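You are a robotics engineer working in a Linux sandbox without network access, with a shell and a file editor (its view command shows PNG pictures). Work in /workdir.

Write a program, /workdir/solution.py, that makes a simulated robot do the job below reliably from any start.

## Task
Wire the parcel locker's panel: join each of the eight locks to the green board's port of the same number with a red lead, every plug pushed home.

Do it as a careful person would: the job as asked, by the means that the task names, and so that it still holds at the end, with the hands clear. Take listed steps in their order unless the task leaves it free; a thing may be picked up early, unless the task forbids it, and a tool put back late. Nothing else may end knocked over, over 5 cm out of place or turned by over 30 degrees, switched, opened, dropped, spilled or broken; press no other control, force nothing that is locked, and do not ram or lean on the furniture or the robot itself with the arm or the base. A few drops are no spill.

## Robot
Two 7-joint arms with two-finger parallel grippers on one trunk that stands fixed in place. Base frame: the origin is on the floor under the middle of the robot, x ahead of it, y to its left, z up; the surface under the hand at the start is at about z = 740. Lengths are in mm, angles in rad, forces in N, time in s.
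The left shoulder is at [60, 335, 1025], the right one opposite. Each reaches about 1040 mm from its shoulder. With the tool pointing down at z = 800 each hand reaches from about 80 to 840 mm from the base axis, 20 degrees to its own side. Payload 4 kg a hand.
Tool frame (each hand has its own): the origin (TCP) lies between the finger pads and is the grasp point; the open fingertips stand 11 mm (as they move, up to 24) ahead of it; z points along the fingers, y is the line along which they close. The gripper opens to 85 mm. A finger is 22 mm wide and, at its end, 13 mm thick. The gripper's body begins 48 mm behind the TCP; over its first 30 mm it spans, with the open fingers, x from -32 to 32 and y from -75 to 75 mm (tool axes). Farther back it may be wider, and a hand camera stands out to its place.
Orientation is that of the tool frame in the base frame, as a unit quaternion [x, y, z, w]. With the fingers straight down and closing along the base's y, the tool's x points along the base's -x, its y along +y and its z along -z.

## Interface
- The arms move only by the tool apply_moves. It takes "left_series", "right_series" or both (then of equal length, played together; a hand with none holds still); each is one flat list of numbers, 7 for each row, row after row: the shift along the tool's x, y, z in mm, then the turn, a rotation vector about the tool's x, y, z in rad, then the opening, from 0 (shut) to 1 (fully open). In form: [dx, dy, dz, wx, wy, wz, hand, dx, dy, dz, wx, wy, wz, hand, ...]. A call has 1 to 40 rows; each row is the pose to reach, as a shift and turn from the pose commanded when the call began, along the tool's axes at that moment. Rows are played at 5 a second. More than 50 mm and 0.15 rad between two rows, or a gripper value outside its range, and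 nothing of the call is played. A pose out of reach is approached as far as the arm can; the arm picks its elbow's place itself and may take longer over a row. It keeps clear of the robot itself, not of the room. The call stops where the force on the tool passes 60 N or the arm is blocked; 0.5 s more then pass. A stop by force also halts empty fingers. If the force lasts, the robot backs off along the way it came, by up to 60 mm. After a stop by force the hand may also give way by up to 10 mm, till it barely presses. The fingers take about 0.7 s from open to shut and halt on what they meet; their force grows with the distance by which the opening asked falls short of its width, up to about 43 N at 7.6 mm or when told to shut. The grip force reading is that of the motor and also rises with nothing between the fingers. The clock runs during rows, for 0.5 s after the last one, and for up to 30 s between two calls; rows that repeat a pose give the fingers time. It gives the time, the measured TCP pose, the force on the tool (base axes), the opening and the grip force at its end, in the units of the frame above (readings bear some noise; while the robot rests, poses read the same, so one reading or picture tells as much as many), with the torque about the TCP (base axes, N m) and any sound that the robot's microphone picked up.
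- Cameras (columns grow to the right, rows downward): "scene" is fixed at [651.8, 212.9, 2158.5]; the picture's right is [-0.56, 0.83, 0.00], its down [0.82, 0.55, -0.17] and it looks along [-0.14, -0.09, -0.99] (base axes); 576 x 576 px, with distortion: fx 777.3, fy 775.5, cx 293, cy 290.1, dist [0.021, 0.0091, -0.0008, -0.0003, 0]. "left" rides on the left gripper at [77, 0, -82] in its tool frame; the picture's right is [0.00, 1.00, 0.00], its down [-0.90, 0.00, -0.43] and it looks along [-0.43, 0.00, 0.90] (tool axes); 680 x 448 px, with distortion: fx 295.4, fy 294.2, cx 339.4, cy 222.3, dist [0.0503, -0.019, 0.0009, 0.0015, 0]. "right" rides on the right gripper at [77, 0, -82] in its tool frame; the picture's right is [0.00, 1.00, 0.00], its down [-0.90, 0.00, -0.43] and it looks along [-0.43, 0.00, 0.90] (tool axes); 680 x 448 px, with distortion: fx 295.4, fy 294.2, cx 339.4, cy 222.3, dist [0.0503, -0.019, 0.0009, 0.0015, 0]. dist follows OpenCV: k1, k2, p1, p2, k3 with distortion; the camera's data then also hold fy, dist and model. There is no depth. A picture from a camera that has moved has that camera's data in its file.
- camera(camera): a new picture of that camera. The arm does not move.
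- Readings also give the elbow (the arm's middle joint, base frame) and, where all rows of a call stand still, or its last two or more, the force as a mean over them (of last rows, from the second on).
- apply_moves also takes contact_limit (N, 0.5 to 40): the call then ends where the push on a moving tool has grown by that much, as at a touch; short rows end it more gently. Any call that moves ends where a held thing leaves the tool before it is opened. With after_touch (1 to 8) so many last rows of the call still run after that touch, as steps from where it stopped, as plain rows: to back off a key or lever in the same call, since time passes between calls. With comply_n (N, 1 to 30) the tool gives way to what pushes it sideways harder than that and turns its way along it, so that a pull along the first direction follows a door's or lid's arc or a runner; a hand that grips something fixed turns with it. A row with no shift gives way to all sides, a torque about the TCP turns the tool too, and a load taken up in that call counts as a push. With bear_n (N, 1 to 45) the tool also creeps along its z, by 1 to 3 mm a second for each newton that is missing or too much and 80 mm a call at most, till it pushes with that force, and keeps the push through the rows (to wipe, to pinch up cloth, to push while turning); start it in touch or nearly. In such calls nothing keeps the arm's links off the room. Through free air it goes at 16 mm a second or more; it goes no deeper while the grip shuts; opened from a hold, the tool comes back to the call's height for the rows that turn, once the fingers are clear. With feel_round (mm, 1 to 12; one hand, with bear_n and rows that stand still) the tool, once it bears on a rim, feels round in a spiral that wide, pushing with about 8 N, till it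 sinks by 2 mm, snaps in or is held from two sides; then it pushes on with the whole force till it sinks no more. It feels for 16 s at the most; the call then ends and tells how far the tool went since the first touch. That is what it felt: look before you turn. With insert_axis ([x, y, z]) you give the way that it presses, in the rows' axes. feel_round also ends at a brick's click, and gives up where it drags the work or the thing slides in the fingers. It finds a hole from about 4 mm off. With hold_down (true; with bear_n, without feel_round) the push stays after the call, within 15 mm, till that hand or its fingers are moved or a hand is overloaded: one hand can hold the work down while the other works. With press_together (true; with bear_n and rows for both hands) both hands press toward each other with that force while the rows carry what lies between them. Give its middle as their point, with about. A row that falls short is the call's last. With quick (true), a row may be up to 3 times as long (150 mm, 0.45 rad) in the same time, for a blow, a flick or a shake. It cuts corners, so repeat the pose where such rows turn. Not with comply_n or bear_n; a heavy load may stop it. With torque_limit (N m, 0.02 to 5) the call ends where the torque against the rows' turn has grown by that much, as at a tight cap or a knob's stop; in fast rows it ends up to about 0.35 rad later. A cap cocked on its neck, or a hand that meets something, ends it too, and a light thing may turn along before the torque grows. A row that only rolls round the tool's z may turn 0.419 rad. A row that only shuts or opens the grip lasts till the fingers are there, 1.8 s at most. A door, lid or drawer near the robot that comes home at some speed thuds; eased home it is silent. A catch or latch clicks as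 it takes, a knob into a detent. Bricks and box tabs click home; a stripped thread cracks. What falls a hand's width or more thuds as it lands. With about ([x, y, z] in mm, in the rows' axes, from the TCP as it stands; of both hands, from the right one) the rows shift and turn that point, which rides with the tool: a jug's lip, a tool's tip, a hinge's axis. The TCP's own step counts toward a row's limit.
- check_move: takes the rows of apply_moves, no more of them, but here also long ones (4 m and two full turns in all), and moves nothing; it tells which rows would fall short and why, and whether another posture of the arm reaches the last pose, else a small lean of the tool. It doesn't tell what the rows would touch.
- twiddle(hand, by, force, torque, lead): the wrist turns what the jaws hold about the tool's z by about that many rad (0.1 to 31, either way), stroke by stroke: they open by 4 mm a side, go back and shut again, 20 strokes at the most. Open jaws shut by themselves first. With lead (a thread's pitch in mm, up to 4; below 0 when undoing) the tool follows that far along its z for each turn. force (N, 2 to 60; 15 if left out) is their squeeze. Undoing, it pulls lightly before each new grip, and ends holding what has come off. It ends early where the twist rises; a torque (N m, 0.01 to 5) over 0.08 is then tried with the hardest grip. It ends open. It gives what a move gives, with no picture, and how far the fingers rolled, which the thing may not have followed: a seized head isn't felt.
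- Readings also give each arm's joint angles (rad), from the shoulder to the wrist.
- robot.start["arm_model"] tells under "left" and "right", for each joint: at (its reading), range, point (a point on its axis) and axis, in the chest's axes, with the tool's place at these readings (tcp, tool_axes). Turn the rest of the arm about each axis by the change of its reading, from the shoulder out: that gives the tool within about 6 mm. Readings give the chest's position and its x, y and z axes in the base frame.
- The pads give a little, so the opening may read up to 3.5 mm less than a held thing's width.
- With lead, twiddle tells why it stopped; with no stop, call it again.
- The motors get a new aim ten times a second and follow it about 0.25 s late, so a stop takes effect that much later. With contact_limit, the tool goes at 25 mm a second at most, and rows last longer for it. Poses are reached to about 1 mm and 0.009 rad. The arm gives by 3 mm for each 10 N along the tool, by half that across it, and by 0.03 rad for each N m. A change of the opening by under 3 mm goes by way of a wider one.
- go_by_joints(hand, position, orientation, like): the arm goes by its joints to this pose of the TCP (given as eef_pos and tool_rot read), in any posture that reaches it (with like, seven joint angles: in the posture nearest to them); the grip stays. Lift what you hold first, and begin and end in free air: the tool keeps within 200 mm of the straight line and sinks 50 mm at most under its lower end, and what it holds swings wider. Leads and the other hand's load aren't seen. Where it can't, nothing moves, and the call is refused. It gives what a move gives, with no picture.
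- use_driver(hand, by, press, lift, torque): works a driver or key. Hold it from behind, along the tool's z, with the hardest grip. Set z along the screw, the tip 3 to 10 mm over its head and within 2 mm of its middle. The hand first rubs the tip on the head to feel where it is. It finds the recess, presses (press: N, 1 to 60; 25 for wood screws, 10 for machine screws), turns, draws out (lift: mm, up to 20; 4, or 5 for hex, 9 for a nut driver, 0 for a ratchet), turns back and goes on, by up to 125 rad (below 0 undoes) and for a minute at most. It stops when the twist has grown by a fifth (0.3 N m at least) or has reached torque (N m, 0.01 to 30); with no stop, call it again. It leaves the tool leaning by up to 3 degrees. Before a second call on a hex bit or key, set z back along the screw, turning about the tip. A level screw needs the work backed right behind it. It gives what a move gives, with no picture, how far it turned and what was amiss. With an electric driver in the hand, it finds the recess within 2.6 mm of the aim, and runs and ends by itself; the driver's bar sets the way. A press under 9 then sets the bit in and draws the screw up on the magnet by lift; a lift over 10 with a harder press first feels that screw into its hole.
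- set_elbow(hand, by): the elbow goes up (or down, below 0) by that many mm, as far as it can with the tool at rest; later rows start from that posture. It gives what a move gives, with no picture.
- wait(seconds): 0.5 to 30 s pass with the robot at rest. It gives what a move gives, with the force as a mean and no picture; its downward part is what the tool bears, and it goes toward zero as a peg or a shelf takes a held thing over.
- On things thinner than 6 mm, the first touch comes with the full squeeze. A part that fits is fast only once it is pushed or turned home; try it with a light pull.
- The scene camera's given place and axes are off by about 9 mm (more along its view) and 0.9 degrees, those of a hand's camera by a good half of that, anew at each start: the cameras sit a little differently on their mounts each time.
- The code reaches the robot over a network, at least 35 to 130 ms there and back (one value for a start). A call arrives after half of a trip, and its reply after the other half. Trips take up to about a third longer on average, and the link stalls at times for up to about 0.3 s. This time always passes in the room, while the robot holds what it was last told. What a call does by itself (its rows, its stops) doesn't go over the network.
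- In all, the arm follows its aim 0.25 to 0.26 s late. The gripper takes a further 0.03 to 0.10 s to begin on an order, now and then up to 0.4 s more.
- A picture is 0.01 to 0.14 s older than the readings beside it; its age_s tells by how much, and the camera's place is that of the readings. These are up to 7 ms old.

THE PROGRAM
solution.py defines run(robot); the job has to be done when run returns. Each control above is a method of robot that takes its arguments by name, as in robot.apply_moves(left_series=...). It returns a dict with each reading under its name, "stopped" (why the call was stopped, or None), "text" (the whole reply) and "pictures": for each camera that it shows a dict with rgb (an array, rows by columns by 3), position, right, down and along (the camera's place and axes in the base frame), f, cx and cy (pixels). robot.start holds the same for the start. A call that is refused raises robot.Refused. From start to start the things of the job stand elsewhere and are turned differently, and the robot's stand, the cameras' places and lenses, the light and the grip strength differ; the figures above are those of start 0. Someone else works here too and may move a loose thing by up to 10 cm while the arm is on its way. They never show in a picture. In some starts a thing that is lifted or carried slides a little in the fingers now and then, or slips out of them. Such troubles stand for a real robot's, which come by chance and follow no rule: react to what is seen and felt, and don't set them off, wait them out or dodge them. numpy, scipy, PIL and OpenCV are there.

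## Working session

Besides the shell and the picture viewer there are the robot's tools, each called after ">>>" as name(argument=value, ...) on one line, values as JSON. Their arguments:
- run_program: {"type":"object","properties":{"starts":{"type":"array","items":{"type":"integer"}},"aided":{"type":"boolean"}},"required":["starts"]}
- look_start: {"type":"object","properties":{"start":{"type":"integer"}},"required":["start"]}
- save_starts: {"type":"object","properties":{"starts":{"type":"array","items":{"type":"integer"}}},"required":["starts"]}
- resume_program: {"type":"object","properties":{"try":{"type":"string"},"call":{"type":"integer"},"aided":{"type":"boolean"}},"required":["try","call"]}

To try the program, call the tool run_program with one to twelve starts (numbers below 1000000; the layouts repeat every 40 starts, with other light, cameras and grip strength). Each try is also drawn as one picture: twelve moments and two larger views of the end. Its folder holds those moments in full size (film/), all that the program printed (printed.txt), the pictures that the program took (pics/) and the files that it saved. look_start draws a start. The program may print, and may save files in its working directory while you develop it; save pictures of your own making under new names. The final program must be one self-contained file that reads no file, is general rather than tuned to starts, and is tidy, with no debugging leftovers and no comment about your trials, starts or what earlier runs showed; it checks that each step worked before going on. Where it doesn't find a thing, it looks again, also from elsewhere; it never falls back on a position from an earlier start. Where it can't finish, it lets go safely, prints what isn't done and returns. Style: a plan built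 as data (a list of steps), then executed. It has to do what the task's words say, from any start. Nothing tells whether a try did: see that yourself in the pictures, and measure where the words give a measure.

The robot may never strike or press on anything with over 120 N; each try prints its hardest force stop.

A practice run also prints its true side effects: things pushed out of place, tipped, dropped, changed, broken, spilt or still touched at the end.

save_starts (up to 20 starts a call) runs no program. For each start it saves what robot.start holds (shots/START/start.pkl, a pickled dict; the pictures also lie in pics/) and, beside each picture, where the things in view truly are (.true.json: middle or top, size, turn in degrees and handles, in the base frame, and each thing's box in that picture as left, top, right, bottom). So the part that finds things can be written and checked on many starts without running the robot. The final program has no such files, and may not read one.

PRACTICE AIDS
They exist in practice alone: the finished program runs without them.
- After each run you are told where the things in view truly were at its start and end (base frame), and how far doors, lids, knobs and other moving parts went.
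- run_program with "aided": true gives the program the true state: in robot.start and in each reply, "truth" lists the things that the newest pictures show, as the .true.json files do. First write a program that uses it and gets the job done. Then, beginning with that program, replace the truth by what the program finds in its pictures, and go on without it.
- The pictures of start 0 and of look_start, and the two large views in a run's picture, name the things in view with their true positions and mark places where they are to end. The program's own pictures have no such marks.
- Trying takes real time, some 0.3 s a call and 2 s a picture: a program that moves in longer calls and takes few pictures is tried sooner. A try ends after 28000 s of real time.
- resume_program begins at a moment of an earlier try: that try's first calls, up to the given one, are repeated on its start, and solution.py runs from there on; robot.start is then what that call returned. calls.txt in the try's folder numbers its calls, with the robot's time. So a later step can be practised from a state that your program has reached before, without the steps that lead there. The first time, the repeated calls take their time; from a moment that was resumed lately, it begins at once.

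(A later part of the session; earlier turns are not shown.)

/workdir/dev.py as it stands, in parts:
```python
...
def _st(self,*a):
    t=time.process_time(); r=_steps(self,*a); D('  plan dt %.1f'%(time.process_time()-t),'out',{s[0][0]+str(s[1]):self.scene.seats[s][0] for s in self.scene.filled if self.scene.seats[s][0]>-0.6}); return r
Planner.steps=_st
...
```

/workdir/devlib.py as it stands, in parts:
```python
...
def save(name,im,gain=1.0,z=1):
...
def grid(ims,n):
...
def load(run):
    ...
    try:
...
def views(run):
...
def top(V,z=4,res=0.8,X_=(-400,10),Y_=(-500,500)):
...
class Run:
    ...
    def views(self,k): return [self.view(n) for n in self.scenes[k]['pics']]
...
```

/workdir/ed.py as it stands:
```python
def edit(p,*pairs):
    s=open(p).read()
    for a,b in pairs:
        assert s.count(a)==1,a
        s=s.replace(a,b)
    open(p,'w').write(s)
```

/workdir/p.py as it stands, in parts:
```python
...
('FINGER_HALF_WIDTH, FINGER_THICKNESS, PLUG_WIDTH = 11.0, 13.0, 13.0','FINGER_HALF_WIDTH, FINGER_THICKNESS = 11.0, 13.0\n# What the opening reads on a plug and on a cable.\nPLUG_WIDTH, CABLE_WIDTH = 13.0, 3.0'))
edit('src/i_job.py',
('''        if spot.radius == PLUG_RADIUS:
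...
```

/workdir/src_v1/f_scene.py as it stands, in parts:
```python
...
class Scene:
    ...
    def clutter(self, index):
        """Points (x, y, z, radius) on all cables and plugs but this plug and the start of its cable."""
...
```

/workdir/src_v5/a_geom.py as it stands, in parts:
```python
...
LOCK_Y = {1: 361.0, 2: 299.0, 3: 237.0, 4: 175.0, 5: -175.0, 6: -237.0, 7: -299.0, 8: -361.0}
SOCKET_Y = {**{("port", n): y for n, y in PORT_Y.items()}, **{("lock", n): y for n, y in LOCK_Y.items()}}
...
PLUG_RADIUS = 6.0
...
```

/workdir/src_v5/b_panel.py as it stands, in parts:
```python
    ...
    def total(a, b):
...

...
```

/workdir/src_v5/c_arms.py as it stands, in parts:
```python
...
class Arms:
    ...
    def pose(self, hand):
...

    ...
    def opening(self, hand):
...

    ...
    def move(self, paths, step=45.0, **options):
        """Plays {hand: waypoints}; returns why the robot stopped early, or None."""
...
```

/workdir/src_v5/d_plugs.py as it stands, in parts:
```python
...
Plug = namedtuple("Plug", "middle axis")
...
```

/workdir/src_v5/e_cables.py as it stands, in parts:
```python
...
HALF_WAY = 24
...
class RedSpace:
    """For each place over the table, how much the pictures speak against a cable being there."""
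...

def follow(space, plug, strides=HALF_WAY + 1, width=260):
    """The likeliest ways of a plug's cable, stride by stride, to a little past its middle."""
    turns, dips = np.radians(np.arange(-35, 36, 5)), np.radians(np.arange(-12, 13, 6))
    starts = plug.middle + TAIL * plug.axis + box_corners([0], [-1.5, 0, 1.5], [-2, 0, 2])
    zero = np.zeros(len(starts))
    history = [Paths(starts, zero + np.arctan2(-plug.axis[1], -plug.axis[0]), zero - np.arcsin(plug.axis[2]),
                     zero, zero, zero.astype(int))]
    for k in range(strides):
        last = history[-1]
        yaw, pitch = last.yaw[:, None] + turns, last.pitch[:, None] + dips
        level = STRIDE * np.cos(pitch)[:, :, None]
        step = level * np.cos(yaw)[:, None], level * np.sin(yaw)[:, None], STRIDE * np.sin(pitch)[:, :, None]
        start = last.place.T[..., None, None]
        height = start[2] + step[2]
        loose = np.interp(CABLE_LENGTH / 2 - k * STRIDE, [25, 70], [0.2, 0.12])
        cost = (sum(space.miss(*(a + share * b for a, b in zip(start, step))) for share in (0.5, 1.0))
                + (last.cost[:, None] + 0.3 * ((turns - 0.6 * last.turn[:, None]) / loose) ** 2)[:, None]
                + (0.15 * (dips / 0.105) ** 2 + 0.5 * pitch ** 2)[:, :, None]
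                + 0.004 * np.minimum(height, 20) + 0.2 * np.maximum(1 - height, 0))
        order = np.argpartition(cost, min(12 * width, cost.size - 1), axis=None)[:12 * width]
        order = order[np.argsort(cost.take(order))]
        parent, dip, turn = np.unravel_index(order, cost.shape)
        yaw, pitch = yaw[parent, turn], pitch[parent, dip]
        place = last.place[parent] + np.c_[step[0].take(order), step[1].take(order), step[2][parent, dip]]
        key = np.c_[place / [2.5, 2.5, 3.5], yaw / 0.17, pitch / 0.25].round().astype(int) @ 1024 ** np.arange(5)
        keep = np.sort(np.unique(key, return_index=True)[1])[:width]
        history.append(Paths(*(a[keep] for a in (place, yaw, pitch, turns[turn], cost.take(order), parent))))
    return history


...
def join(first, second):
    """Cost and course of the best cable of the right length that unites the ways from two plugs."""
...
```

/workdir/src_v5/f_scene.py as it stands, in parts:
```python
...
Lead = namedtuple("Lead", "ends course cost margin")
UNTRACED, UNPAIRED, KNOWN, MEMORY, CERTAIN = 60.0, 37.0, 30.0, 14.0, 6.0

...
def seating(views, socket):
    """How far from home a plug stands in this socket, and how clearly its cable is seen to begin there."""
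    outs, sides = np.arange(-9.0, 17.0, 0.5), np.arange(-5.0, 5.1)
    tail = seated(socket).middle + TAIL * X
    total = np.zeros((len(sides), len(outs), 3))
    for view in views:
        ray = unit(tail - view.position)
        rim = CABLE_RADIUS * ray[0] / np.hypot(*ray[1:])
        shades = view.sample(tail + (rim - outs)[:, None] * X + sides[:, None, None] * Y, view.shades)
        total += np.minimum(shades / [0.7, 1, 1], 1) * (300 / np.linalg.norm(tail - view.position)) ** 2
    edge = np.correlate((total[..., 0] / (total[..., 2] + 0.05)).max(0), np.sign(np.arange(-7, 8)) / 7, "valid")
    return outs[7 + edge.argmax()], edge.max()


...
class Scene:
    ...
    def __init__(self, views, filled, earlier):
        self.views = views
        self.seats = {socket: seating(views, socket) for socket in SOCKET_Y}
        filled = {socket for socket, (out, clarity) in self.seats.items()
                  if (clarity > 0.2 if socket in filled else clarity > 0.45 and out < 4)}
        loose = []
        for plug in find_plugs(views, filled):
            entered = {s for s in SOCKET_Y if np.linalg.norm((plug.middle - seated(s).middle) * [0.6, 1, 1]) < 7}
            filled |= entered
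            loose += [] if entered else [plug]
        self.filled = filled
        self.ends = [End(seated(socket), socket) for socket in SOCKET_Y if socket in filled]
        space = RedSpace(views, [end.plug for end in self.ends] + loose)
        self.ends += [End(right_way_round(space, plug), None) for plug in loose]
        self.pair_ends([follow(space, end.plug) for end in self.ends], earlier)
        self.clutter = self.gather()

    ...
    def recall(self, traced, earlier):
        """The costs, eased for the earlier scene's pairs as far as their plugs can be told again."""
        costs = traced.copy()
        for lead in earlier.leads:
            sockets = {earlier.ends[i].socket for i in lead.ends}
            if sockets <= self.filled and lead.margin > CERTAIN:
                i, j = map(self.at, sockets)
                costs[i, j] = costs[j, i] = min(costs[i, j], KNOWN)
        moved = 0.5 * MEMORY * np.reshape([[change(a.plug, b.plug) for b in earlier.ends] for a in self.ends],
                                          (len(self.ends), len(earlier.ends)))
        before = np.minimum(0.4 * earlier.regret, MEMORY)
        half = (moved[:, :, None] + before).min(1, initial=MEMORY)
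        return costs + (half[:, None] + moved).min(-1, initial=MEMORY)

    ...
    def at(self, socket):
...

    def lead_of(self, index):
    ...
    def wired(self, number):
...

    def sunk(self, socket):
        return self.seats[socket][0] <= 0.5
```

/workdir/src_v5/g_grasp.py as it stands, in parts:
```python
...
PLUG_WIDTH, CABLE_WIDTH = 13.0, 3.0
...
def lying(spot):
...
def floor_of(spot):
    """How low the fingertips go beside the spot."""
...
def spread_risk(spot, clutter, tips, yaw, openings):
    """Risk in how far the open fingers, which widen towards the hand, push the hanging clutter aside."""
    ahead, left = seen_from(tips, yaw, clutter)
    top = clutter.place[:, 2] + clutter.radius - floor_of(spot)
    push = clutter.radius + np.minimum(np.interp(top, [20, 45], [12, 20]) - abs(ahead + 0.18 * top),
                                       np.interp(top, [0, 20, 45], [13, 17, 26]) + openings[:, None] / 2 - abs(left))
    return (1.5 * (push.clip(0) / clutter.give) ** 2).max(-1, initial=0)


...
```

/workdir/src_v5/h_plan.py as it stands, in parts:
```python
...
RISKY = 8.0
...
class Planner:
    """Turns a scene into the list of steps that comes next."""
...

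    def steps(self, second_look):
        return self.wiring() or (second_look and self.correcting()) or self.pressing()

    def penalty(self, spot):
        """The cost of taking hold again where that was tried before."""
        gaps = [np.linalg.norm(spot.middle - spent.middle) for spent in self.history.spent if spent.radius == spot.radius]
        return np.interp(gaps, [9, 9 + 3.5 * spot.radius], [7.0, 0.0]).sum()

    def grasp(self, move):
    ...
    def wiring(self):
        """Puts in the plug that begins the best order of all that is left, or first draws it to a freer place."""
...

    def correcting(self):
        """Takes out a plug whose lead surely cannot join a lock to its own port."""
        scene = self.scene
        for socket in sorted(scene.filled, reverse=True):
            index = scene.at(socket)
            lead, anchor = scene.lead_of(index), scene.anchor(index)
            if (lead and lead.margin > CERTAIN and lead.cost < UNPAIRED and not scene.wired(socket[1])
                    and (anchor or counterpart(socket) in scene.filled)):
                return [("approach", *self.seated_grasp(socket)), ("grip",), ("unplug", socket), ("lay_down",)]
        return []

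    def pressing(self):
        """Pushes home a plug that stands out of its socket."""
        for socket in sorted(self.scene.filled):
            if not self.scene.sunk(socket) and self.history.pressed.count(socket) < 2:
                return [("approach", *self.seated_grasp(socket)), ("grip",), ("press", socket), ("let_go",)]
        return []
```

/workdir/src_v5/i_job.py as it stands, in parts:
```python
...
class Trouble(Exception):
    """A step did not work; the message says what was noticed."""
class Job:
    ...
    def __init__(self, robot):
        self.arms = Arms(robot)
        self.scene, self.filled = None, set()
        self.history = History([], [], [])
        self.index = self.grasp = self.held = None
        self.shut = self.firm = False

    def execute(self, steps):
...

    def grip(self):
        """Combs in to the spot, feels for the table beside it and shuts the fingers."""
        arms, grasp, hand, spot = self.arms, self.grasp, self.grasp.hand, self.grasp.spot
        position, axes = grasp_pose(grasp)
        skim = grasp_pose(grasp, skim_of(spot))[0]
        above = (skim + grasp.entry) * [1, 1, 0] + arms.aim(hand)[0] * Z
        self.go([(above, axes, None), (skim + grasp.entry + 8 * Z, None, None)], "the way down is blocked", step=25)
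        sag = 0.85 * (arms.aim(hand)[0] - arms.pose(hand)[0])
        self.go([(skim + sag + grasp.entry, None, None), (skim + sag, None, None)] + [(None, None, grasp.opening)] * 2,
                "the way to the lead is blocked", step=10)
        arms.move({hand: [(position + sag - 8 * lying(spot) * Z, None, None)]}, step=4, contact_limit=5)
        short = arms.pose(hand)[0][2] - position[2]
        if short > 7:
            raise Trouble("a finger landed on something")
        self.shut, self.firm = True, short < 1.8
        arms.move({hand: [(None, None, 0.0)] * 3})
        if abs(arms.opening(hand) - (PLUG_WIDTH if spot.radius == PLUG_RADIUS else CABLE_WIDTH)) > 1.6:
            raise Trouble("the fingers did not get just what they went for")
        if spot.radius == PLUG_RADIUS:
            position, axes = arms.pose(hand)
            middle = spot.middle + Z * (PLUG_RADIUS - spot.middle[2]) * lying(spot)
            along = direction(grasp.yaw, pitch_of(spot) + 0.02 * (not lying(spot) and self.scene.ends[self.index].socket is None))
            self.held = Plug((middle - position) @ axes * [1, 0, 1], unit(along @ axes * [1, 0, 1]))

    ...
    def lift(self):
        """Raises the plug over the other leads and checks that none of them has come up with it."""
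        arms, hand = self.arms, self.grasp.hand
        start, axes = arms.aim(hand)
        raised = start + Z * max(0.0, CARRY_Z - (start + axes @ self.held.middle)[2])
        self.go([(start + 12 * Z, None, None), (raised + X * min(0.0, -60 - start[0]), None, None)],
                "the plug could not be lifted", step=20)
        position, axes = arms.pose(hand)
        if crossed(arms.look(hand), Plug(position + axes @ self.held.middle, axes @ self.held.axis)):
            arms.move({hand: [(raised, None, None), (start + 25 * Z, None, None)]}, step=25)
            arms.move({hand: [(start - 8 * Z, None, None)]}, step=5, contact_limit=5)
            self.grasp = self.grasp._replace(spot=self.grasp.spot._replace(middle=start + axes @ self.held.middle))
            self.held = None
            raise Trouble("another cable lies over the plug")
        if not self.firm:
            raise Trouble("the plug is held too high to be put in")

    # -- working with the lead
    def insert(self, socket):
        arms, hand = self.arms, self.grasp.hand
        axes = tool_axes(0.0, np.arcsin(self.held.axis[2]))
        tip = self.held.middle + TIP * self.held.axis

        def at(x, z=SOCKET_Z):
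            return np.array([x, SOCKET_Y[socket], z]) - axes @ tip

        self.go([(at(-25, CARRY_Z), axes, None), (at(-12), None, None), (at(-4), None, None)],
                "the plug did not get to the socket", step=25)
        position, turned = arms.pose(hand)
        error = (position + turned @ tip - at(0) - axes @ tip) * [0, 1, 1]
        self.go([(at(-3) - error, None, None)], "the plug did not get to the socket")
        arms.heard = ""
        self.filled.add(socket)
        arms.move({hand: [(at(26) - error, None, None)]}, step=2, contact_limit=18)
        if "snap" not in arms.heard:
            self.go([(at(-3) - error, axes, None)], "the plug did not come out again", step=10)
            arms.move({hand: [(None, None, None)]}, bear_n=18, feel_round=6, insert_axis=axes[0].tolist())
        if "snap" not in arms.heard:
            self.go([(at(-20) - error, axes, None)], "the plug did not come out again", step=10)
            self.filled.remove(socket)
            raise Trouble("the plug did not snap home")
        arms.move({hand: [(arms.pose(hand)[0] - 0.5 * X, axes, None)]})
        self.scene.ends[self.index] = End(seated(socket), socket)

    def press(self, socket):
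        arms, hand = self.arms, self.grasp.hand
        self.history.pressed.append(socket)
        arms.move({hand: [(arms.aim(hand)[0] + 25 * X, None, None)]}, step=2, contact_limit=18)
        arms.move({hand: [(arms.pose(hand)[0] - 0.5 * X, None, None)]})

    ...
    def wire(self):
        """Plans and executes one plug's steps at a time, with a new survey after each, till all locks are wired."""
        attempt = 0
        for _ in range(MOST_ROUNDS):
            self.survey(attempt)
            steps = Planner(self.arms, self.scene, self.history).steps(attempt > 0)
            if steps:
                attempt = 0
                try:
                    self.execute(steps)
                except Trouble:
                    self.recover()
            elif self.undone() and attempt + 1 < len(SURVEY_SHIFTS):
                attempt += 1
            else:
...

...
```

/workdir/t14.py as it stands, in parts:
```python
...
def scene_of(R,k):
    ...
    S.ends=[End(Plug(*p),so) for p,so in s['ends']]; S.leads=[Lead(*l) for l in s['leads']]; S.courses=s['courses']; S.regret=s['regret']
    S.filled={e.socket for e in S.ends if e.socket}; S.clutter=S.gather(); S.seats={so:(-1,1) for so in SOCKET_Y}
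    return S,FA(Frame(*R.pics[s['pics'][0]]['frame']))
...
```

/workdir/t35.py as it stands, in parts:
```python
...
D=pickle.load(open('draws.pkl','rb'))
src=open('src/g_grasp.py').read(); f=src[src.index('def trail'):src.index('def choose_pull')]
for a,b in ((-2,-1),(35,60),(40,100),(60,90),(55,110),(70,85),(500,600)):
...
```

```bash
cd /workdir && cat > p1.py <<'E'
from ed import edit
edit('src/i_job.py',
("        self.shut = self.firm = False\n","        self.shut = False\n"),
("""        arms.move({hand: [(position + sag - 8 * lying(spot) * Z, None, None)]}, step=4, contact_limit=5)
        short = arms.pose(hand)[0][2] - position[2]
        if short > 7:
            raise Trouble("a finger landed on something")
        self.shut, self.firm = True, short < 1.8
        arms.move({hand: [(None, None, 0.0)] * 3})
        if abs(arms.opening(hand) - (PLUG_WIDTH if spot.radius == PLUG_RADIUS else CABLE_WIDTH)) > 1.6:
            raise Trouble("the fingers did not get just what they went for")
""",
"""        width = PLUG_WIDTH if spot.radius == PLUG_RADIUS else CABLE_WIDTH
        short = self.lower(position + sag, 8 * lying(spot)) - position[2]
        if 1.8 < short < 8:
            arms.move({hand: [(None, None, width + 2 * abs(grasp.side) + 2.5)] * 3})
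            short = self.lower(position + sag, 8 * lying(spot)) - position[2]
        if short > 0.75 * spot.radius + 0.5:
            raise Trouble("a finger landed on something")
        self.shut = True
        arms.move({hand: [(None, None, 0.0)] * 3})
        if abs(arms.opening(hand) - width) > 1.6:
            raise Trouble("the fingers did not get just what they went for")
"""),
("""    def grip(self):
""",
"""    def lower(self, position, beyond):
        \"\"\"Lets the hand down to a position, or `beyond` it, till it touches; returns the height that it got to.\"\"\"
        self.arms.move({self.grasp.hand: [(position - beyond * Z, None, None)]}, step=4, contact_limit=5)
        return self.arms.pose(self.grasp.hand)[0][2]

    def grip(self):
"""),
("""        \"\"\"Combs in to the spot, feels for the table beside it and shuts the fingers.\"\"\"""",
"""        \"\"\"Combs in to the spot, feels for the table beside it, with narrower fingers if need be, and shuts them.\"\"\""""),
("""        if not self.firm:
            raise Trouble("the plug is held too high to be put in")
""",""),
("""        self.filled.add(socket)
        arms.move({hand: [(at(26)""","""        self.filled.add(socket)
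        self.scene.homes.pop(socket, None)
        arms.move({hand: [(at(26)"""),
("""        self.history.pressed.append(socket)
""","""        self.history.pressed.append(socket)
        del self.scene.homes[socket]
"""),
("Planner(self.arms, self.scene, self.history).steps(attempt > 0)","Planner(self.arms, self.scene, self.history).steps(attempt)"),
)
edit('src/f_scene.py',
("UNTRACED, UNPAIRED, KNOWN, MEMORY, CERTAIN = 60.0, 37.0, 30.0, 14.0, 6.0","UNTRACED, UNPAIRED, MEMORY, CERTAIN = 60.0, 37.0, 14.0, 6.0"),
("""    return outs[7 + edge.argmax()], edge.max()
""","""    return np.average(outs[7:-7], weights=np.exp(40 * edge)), edge.max()
"""),
("""        self.filled = filled
""","""        self.filled = filled
        self.homes = {s: (earlier.homes if earlier else {}).get(s, self.seats[s][0]) for s in filled}
"""),
("""        \"\"\"The costs, eased for the earlier scene's pairs as far as their plugs can be told again.\"\"\"
        costs = traced.copy()
        for lead in earlier.leads:
            sockets = {earlier.ends[i].socket for i in lead.ends}
            if sockets <= self.filled and lead.margin > CERTAIN:
                i, j = map(self.at, sockets)
                costs[i, j] = costs[j, i] = min(costs[i, j], KNOWN)
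""","""        \"\"\"The costs, eased for the earlier pairs as far as their plugs can be told again; a surely wired lock stays so.\"\"\"
        costs = traced.copy()
        for number in filter(earlier.wired, LOCK_Y):
            i, j = self.at(("lock", number)), self.at(("port", number))
            if None not in (i, j) and earlier.lead_of(earlier.at(("lock", number))).margin > 2 * CERTAIN:
                costs[i, j] = costs[j, i] = -UNTRACED
"""),
("""
    def sunk(self, socket):
        return self.seats[socket][0] <= 0.5
""","""
    def slipped(self, socket, farthest_home):
        \"\"\"Whether the plug stands farther out than it did when it had just been pushed in.\"\"\"
        return self.seats[socket][0] > min(self.homes[socket], farthest_home) + 0.85
"""),
)
edit('src/g_grasp.py',
("""    top = clutter.place[:, 2] + clutter.radius - floor_of(spot)
    push = clutter.radius + np.minimum(np.interp(top, [20, 45], [12, 20]) - abs(ahead + 0.18 * top),
                                       np.interp(top, [0, 20, 45], [13, 17, 26]) + openings[:, None] / 2 - abs(left))
""","""    top = clutter.place[:, 2] + clutter.radius - floor_of(spot)
    up = top - 2 - 0.17 * ahead
    push = clutter.radius + np.minimum(np.interp(up, [20, 39], [12, 20]) - abs(ahead + 0.18 * top),
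                                       np.interp(up, [0, 20, 33, 39], [13, 17, 22, 36]) + openings[:, None] / 2 - abs(left))
"""))
edit('src/h_plan.py',
("""    def steps(self, second_look):
        return self.wiring() or (second_look and self.correcting()) or self.pressing()
""","""    def steps(self, further_looks):
        return self.wiring() or (further_looks and self.correcting(further_looks > 2)) or self.pressing()
"""),
("[7.0, 0.0]).sum()","[RISKY + 0.5, 0.0]).sum()"),
("""    def correcting(self):
        \"\"\"Takes out a plug whose lead surely cannot join a lock to its own port.\"\"\"
""","""    def correcting(self, last_resort):
        \"\"\"Takes out a plug whose lead cannot join a lock to its own port.\"\"\"
"""),
("""            if (lead and lead.margin > CERTAIN and lead.cost < UNPAIRED and not scene.wired(socket[1])
""","""            if (lead and (last_resort or lead.margin > CERTAIN and lead.cost < UNPAIRED) and not scene.wired(socket[1])
"""),
("""            if not self.scene.sunk(socket) and self.history.pressed.count(socket) < 2:
""","""            presses = self.history.pressed.count(socket)
            if presses < 2 and self.scene.slipped(socket, 2.0 if presses else 0.0):
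"""))
edit('dev.py',("{s[0][0]+str(s[1]):self.scene.seats[s][0] for s in self.scene.filled if self.scene.seats[s][0]>-0.6}","{s[0][0]+str(s[1]):'%.1f/%.1f'%(self.scene.seats[s][0],self.scene.homes[s]) for s in self.scene.filled if self.scene.slipped(s,0.0)}"))
edit('t14.py',("S.seats={so:(-1,1) for so in SOCKET_Y}","S.seats={so:(-1,1) for so in SOCKET_Y}; S.homes={so:-1 for so in S.filled}"))
E
python3 p1.py && sh build.sh && cat > t39.py <<'E'
import pickle,sys,numpy as np
outs=np.arange(-9.0,17.0,0.5)
def edge_(total): return np.correlate((total[...,0]/(total[...,2]+0.05)).max(0),np.sign(np.arange(-7,8))/7,'valid')
def par(edge):
    k=edge.argmax(); d=0
    if 0<k<len(edge)-1:
        a,b,c=edge[k-1:k+2]; d=0.5*(a-c)/(a-2*b+c)
    return outs[7+k]+0.5*d
E=[[edge_(t) for k,t in l] for f in ('seatA.pkl','seatB.pkl') for so in pickle.load(open(f,'rb')).values() for l in so.values()]
for name,f in [('par',par)]+[(g,lambda e,g=g:np.average(outs[7:-7],weights=np.exp(g*e))) for g in (20,40,80)]:
    V=[np.array([f(e) for e in l]) for l in E]; d=np.concatenate([np.diff(v) for v in V])
    print(name,'first med %.2f'%np.median([v[0] for v in V]),np.percentile([v[0] for v in V],[2,10,90,98]).round(1),'step',np.percentile(abs(d),[50,90,97]).round(2),'ever slipped',sum((v>min(v[0],0)+0.85).any() for v in V),'end',sum(v[-1]>min(v[0],0)+0.85 for v in V),len(V))
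E
python3 t39.py
```

```text
built
par first med -1.07 [-1.9 -1.6 -0.5  0.3] step [0.12 0.33 0.58] ever slipped 35 end 17 384
20 first med -1.07 [-1.9 -1.6 -0.5  0.3] step [0.11 0.33 0.58] ever slipped 37 end 18 384
40 first med -1.06 [-1.9 -1.6 -0.5  0.3] step [0.12 0.33 0.58] ever slipped 37 end 18 384
80 first med -1.04 [-1.9 -1.5 -0.5  0.3] step [0.11 0.34 0.58] ever slipped 37 end 19 384
```

```bash
cd /workdir && python3 - <<'E'
from ed import edit
edit('src/i_job.py',("width + 2 * abs(grasp.side) + 2.5","width + 2.5"),("if short > 0.75 * spot.radius + 0.5:","if short > 5:"))
edit('src/e_cables.py',
("def follow(space, plug, strides=HALF_WAY + 1, width=260):\n    \"\"\"The likeliest ways of a plug's cable, stride by stride, to a little past its middle.\"\"\"\n    turns, dips = np.radians(np.arange(-35, 36, 5)), np.radians(np.arange(-12, 13, 6))",
 "def follow(space, plug, strides=HALF_WAY + 1, width=260, limber=1.0):\n    \"\"\"The likeliest ways of a plug's cable, stride by stride, to a little past its middle; `limber` allows sharper bends.\"\"\"\n    turns, dips = limber * np.radians(np.arange(-35, 36, 5)), limber * np.radians(np.arange(-12, 13, 6))"),
("loose = np.interp(","loose = limber * np.interp("),
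("0.15 * (dips / 0.105) ** 2","0.15 * (dips / 0.105 / limber) ** 2"))
E
cat > t40.py <<'E'
from devlib import *
ims=[]
for a in sys.argv[1:]:
    run,ks=a.split(':'); R=Run(run)
    for k in map(int,ks.split(',')):
        s=R.scenes[k]; V=R.views(k); P=[Plug(*p) for p,so in s['ends']]; space=RedSpace(V,P)
        for l in s['leads']:
            if l[2]<37: continue
            i,j=l[0]; res=[]
            for lim,w in ((1,260),(1,1000),(1.6,260),(1.6,700),(2.2,700)):
                t=time.time(); c,course=join(*(follow(space,P[e],width=w,limber=lim) for e in (i,j))); res.append((c,course,time.time()-t))
            print(run,k,s['ends'][i][1],s['ends'][j][1],' '.join('%.0f(%.1fs)'%(r[0],r[2]) for r in res),flush=True)
            c=(P[i].middle+P[j].middle)/2; im,px=top(V,8,0.62,(-260,10),(c[1]-190,c[1]+190)); im=im[:430,:610].copy()
            for e in (i,j): cv2.polylines(im,[(px(s['courses'][e][:25])*8).astype(np.int32)],False,(255,255,0),1,cv2.LINE_AA,3)
            if res[3][1] is not None: cv2.polylines(im,[(px(res[3][1])*8).astype(np.int32)],False,(0,0,255),1,cv2.LINE_AA,3)
            cv2.putText(im,f'{run[4:]}:{k}',(5,420),0,0.6,(255,255,0),2); ims.append(im)
save('a',grid(ims,3))
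E
for r in 014_start24 015_start104 015_start94 015_start98 014_start54 014_start58; do echo $r $(grep "^SCENE" runs/$r/dev.txt | grep " 60/" | awk '{print $2}' | tr '\n' ','); done; python3 t40.py 015_start86:9,10,11,14,19
```

```text
014_start24 24,25,26,27,
015_start104 17,21,22,25,
015_start94 1,10,25,
015_start98 14,15,16,17,18,19,
014_start54 15,16,
014_start58 13,14,
015_start86 9 ('port', 3) None inf(0.2s) inf(0.5s) 28(0.2s) 28(1.1s) 26(0.9s)
015_start86 10 ('port', 3) ('lock', 3) inf(0.2s) 38(1.5s) 26(0.2s) 26(0.8s) 22(0.8s)
015_start86 11 ('lock', 1) None inf(0.1s) 24(0.5s) 17(0.2s) 17(0.6s) 15(0.6s)
015_start86 11 ('port', 3) ('lock', 3) inf(0.2s) 47(1.8s) 23(0.2s) 23(0.7s) 24(0.7s)
015_start86 14 ('lock', 1) None inf(0.1s) 26(0.5s) 20(0.2s) 20(0.4s) 19(0.5s)
015_start86 14 ('port', 3) ('lock', 3) 40(0.2s) 37(1.2s) 21(0.2s) 21(0.7s) 21(0.6s)
015_start86 19 ('lock', 1) None inf(0.1s) 26(0.6s) 20(0.1s) 20(0.4s) 19(0.4s)
```

View /workdir/v/a.png

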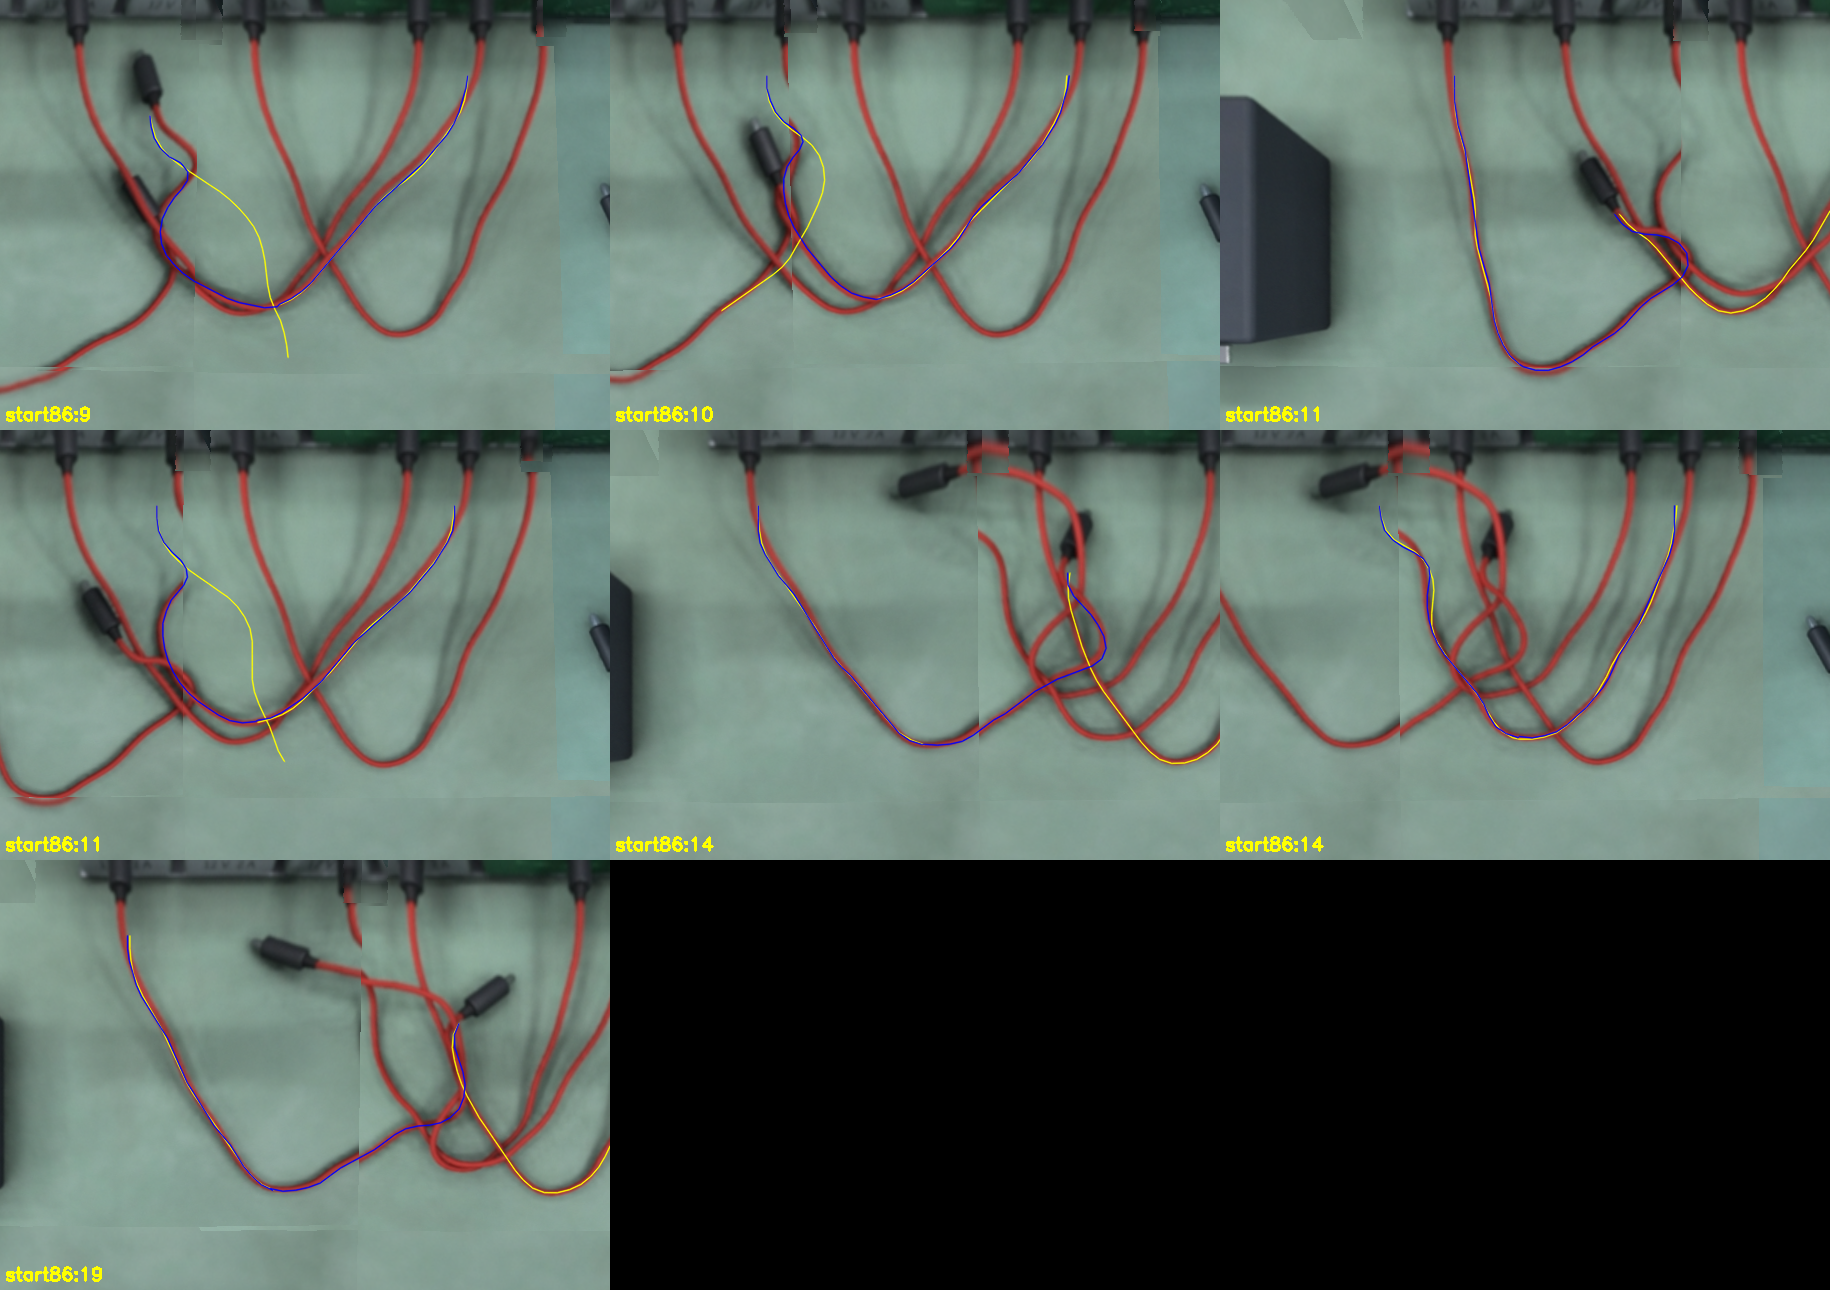

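```bash
cd /workdir && cat > t41.py <<'E'
from devlib import *
out=[]
for pat in sys.argv[2:]:
  for d in sorted(glob.glob('runs/'+pat)):
    R=Run(d.split('/')[1]); last=-9
    for k,s in enumerate(R.scenes):
        if len(s['ends'])!=16 or len(s['pics'])>8: continue
        if not any(l[2]>30 or l[3]<12 for l in s['leads']) or k-last<2: continue
        last=k
        V=R.views(k); P=[Plug(*p) for p,so in s['ends']]; space=RedSpace(V,P); M=[]
        for lim in (1,1.6):
            W=[follow(space,p,limber=lim) for p in P]; m=np.full((16,16),99.)
            for i,j in combinations(range(16),2): m[i,j]=m[j,i]=min(99,join(W[i],W[j])[0])
            M.append(m)
        out.append((d[5:],k,[l[0] for l in s['leads']],M))
    del R
    pickle.dump(out,open(sys.argv[1],'wb'))
E
(OMP_NUM_THREADS=1 timeout 560 python3 t41.py limA.pkl '015_start*' &  OMP_NUM_THREADS=1 timeout 560 python3 t41.py limB.pkl '014_start*' '013_start*'; wait); ls -la lim?.pkl
```

```text
-rw-r--r-- 1 agent agent 233420 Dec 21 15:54 limA.pkl
-rw-r--r-- 1 agent agent 195226 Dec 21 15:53 limB.pkl
```

```bash
cd /workdir && cat > t42.py <<'E'
from devlib import *
D=pickle.load(open('limA.pkl','rb'))+pickle.load(open('limB.pkl','rb'))
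print(len(D))
def margin(C,pairs):
    C=np.minimum(C,60); base=sum(C[i,j] for i,j in pairs); m=99
    for (a,b),(c,d) in combinations(pairs,2):
        m=min(m,C[a,c]+C[b,d]-C[a,b]-C[c,d],C[a,d]+C[b,c]-C[a,b]-C[c,d])
    return m
rows=[]
for run,k,pairs,(A,B) in D:
    r=[margin(A,pairs)]+[margin(np.minimum(A,B+p),pairs) for p in (4,8,14)]+[margin(B,pairs)]
    rows.append(r)
    if min(r)<3: print(run,k,np.round(r),'worst',np.round(max((A[i,j],B[i,j]) for i,j in pairs)))
rows=np.array(rows); print('neg',(rows<0).sum(0),'<4',(rows<4).sum(0),'<8',(rows<8).sum(0),np.median(rows,0))
E
python3 t42.py
```

```text
101
015_start102 0 [3. 3. 3. 3. 3.] worst [21. 18.]
015_start102 2 [3. 3. 3. 3. 2.] worst [16. 15.]
015_start102 5 [3. 2. 3. 3. 2.] worst [37. 30.]
015_start102 7 [2. 2. 2. 2. 1.] worst [37. 30.]
015_start102 9 [ 5.  2.  5.  5. -0.] worst [35. 29.]
015_start102 11 [8. 3. 6. 8. 2.] worst [43. 34.]
015_start102 13 [10.  1.  4. 10. -0.] worst [44. 37.]
015_start102 15 [ 7.  1.  6.  7. -1.] worst [37. 30.]
015_start104 3 [6. 6. 6. 6. 2.] worst [14. 13.]
015_start104 15 [ 0. -1.  0.  0. -1.] worst [27. 21.]
015_start104 17 [3. 2. 3. 3. 1.] worst [99. 99.]
015_start104 19 [ 0. -2.  0.  0.  0.] worst [20. 16.]
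015_start104 21 [1. 2. 1. 1. 4.] worst [99. 99.]
015_start104 25 [-40. -42. -40. -40. -46.] worst [99. 99.]
015_start83 9 [3. 3. 3. 3. 2.] worst [17. 11.]
015_start83 11 [3. 3. 3. 3. 1.] worst [17. 12.]
015_start86 11 [ 0. 12. 16. 22. 11.] worst [99. 23.]
015_start86 13 [0. 0. 0. 0. 1.] worst [99. 17.]
015_start86 15 [ -8.  -9.  -8.  -8. -10.] worst [38. 35.]
015_start86 24 [-3. -4. -4. -3. -4.] worst [99. 17.]
015_start86 26 [ 1. -3. -3.  1. -3.] worst [99. 99.]
015_start86 28 [-5. -3. -3. -5. -3.] worst [99. 99.]
015_start87 13 [-0. -0. -0. -0. -0.] worst [17. 14.]
015_start87 15 [-0. -0. -0. -0. -1.] worst [16. 14.]
015_start87 17 [1. 1. 1. 1. 0.] worst [19. 13.]
015_start87 19 [2. 2. 2. 2. 0.] worst [20. 15.]
015_start94 10 [0. 0. 0. 0. 0.] worst [77. 76.]
015_start94 12 [ 16.  16.  16.  16. -26.] worst [55. 55.]
015_start94 14 [23. 24. 23. 23.  0.] worst [44. 99.]
015_start94 16 [ 7.  9.  7.  7. -4.] worst [49. 48.]
015_start94 18 [ 3.  3.  3.  3. -1.] worst [36. 34.]
015_start94 20 [  3.   3.   3.   3. -24.] worst [47. 99.]
015_start94 22 [ 3.  3.  3.  3. -6.] worst [50. 47.]
015_start94 24 [2. 2. 2. 2. 1.] worst [32. 99.]
015_start94 26 [ 1.  1.  1.  1. 18.] worst [43. 45.]
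015_start94 28 [  4.   4.   4.   4. -30.] worst [40. 99.]
015_start98 0 [4. 4. 4. 4. 2.] worst [16. 14.]
015_start98 20 [4. 3. 4. 4. 1.] worst [28. 20.]
014_start24 13 [2. 1. 2. 2. 4.] worst [15. 11.]
014_start24 23 [ 0. -0. -2.  0. -0.] worst [26. 14.]
014_start24 25 [-26. -31. -31. -26. -36.] worst [99. 99.]
014_start24 27 [-34.   0.  -1.  -5.   0.] worst [99. 17.]
014_start25 9 [1. 1. 1. 1. 0.] worst [14. 11.]
014_start28 2 [1. 0. 1. 1. 4.] worst [24. 22.]
014_start28 4 [0. 1. 0. 0. 1.] worst [31. 28.]
014_start28 6 [2. 2. 2. 2. 3.] worst [21. 19.]
014_start48 12 [5. 5. 5. 5. 2.] worst [18. 16.]
014_start54 17 [3. 2. 3. 3. 1.] worst [21. 17.]
014_start58 13 [2. 2. 2. 2. 2.] worst [99. 99.]
013_start14 8 [ 0. 59. 60. 48. 59.] worst [99. 25.]
013_start14 10 [0. 2. 0. 0. 6.] worst [99. 99.]
013_start14 12 [0. 0. 0. 0. 1.] worst [99. 99.]
013_start14 19 [ 0. -4.  0.  0. -8.] worst [99. 99.]
013_start14 21 [-6. -6. -6. -6.  0.] worst [99. 99.]
013_start16 7 [2. 2. 2. 2. 1.] worst [18. 15.]
013_start16 10 [ 1.  1.  1.  1. -1.] worst [20. 15.]
013_start17 2 [-0.  1. -0. -0.  0.] worst [17. 12.]
013_start20 10 [2. 4. 2. 2. 1.] worst [18. 17.]
013_start21 0 [3. 3. 3. 3. 2.] worst [23. 20.]
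013_start21 2 [3. 3. 3. 3. 2.] worst [21. 20.]
013_start21 17 [-6.  2. -1. -6.  2.] worst [27. 14.]
neg [11 13 13 11 21] <4 [53 55 51 51 59] <8 [76 73 74 73 85] [3.59 3.42 3.64 3.64 2.13]
```

```bash
cd /workdir && python3 t40.py 015_start104:17,25 014_start58:13 015_start94:10,20 014_start24:25 015_start98:14 013_start14:10
```

```text
015_start104 17 ('lock', 3) None inf(0.2s) inf(0.5s) inf(0.2s) inf(0.4s) inf(0.4s)
015_start104 25 ('port', 3) ('lock', 3) inf(0.2s) 24(0.6s) inf(0.2s) 15(0.5s) 15(0.5s)
015_start104 25 ('port', 1) ('lock', 1) inf(0.2s) inf(0.6s) inf(0.2s) 24(0.5s) 18(0.7s)
014_start58 13 ('lock', 3) None inf(0.2s) inf(0.7s) inf(0.2s) inf(0.5s) inf(0.5s)
015_start94 10 ('lock', 4) None 43(0.3s) 43(0.8s) inf(0.2s) inf(0.5s) inf(0.5s)
015_start94 10 ('port', 6) ('lock', 6) 37(0.3s) 37(1.1s) 33(0.2s) 33(0.5s) 34(0.5s)
015_start94 10 ('port', 3) ('lock', 3) 70(0.2s) 70(1.8s) 71(0.3s) 71(1.1s) 70(1.1s)
015_start94 10 ('port', 2) None 77(0.3s) 77(1.9s) 76(0.3s) 76(1.2s) 78(1.0s)
015_start94 20 ('port', 4) ('lock', 4) 47(0.2s) 47(0.7s) inf(0.2s) inf(0.5s) inf(0.4s)
015_start94 20 ('port', 3) ('lock', 3) 47(0.1s) 47(0.8s) inf(0.2s) inf(0.5s) inf(0.5s)
015_start94 20 ('port', 2) ('lock', 2) 45(0.3s) 45(1.5s) 44(0.2s) 44(0.5s) 48(0.4s)
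014_start24 25 ('port', 1) ('lock', 1) inf(0.2s) inf(0.6s) inf(0.1s) 20(0.5s) 17(0.5s)
015_start98 14 ('lock', 2) None inf(0.1s) 27(0.5s) 18(0.1s) 18(0.5s) 18(0.6s)
013_start14 10 ('port', 6) ('lock', 3) inf(0.2s) inf(0.5s) inf(0.2s) inf(0.4s) inf(0.4s)
013_start14 10 ('port', 3) ('lock', 6) 60(0.2s) 58(0.7s) 54(0.2s) 47(0.4s) 42(0.5s)
```

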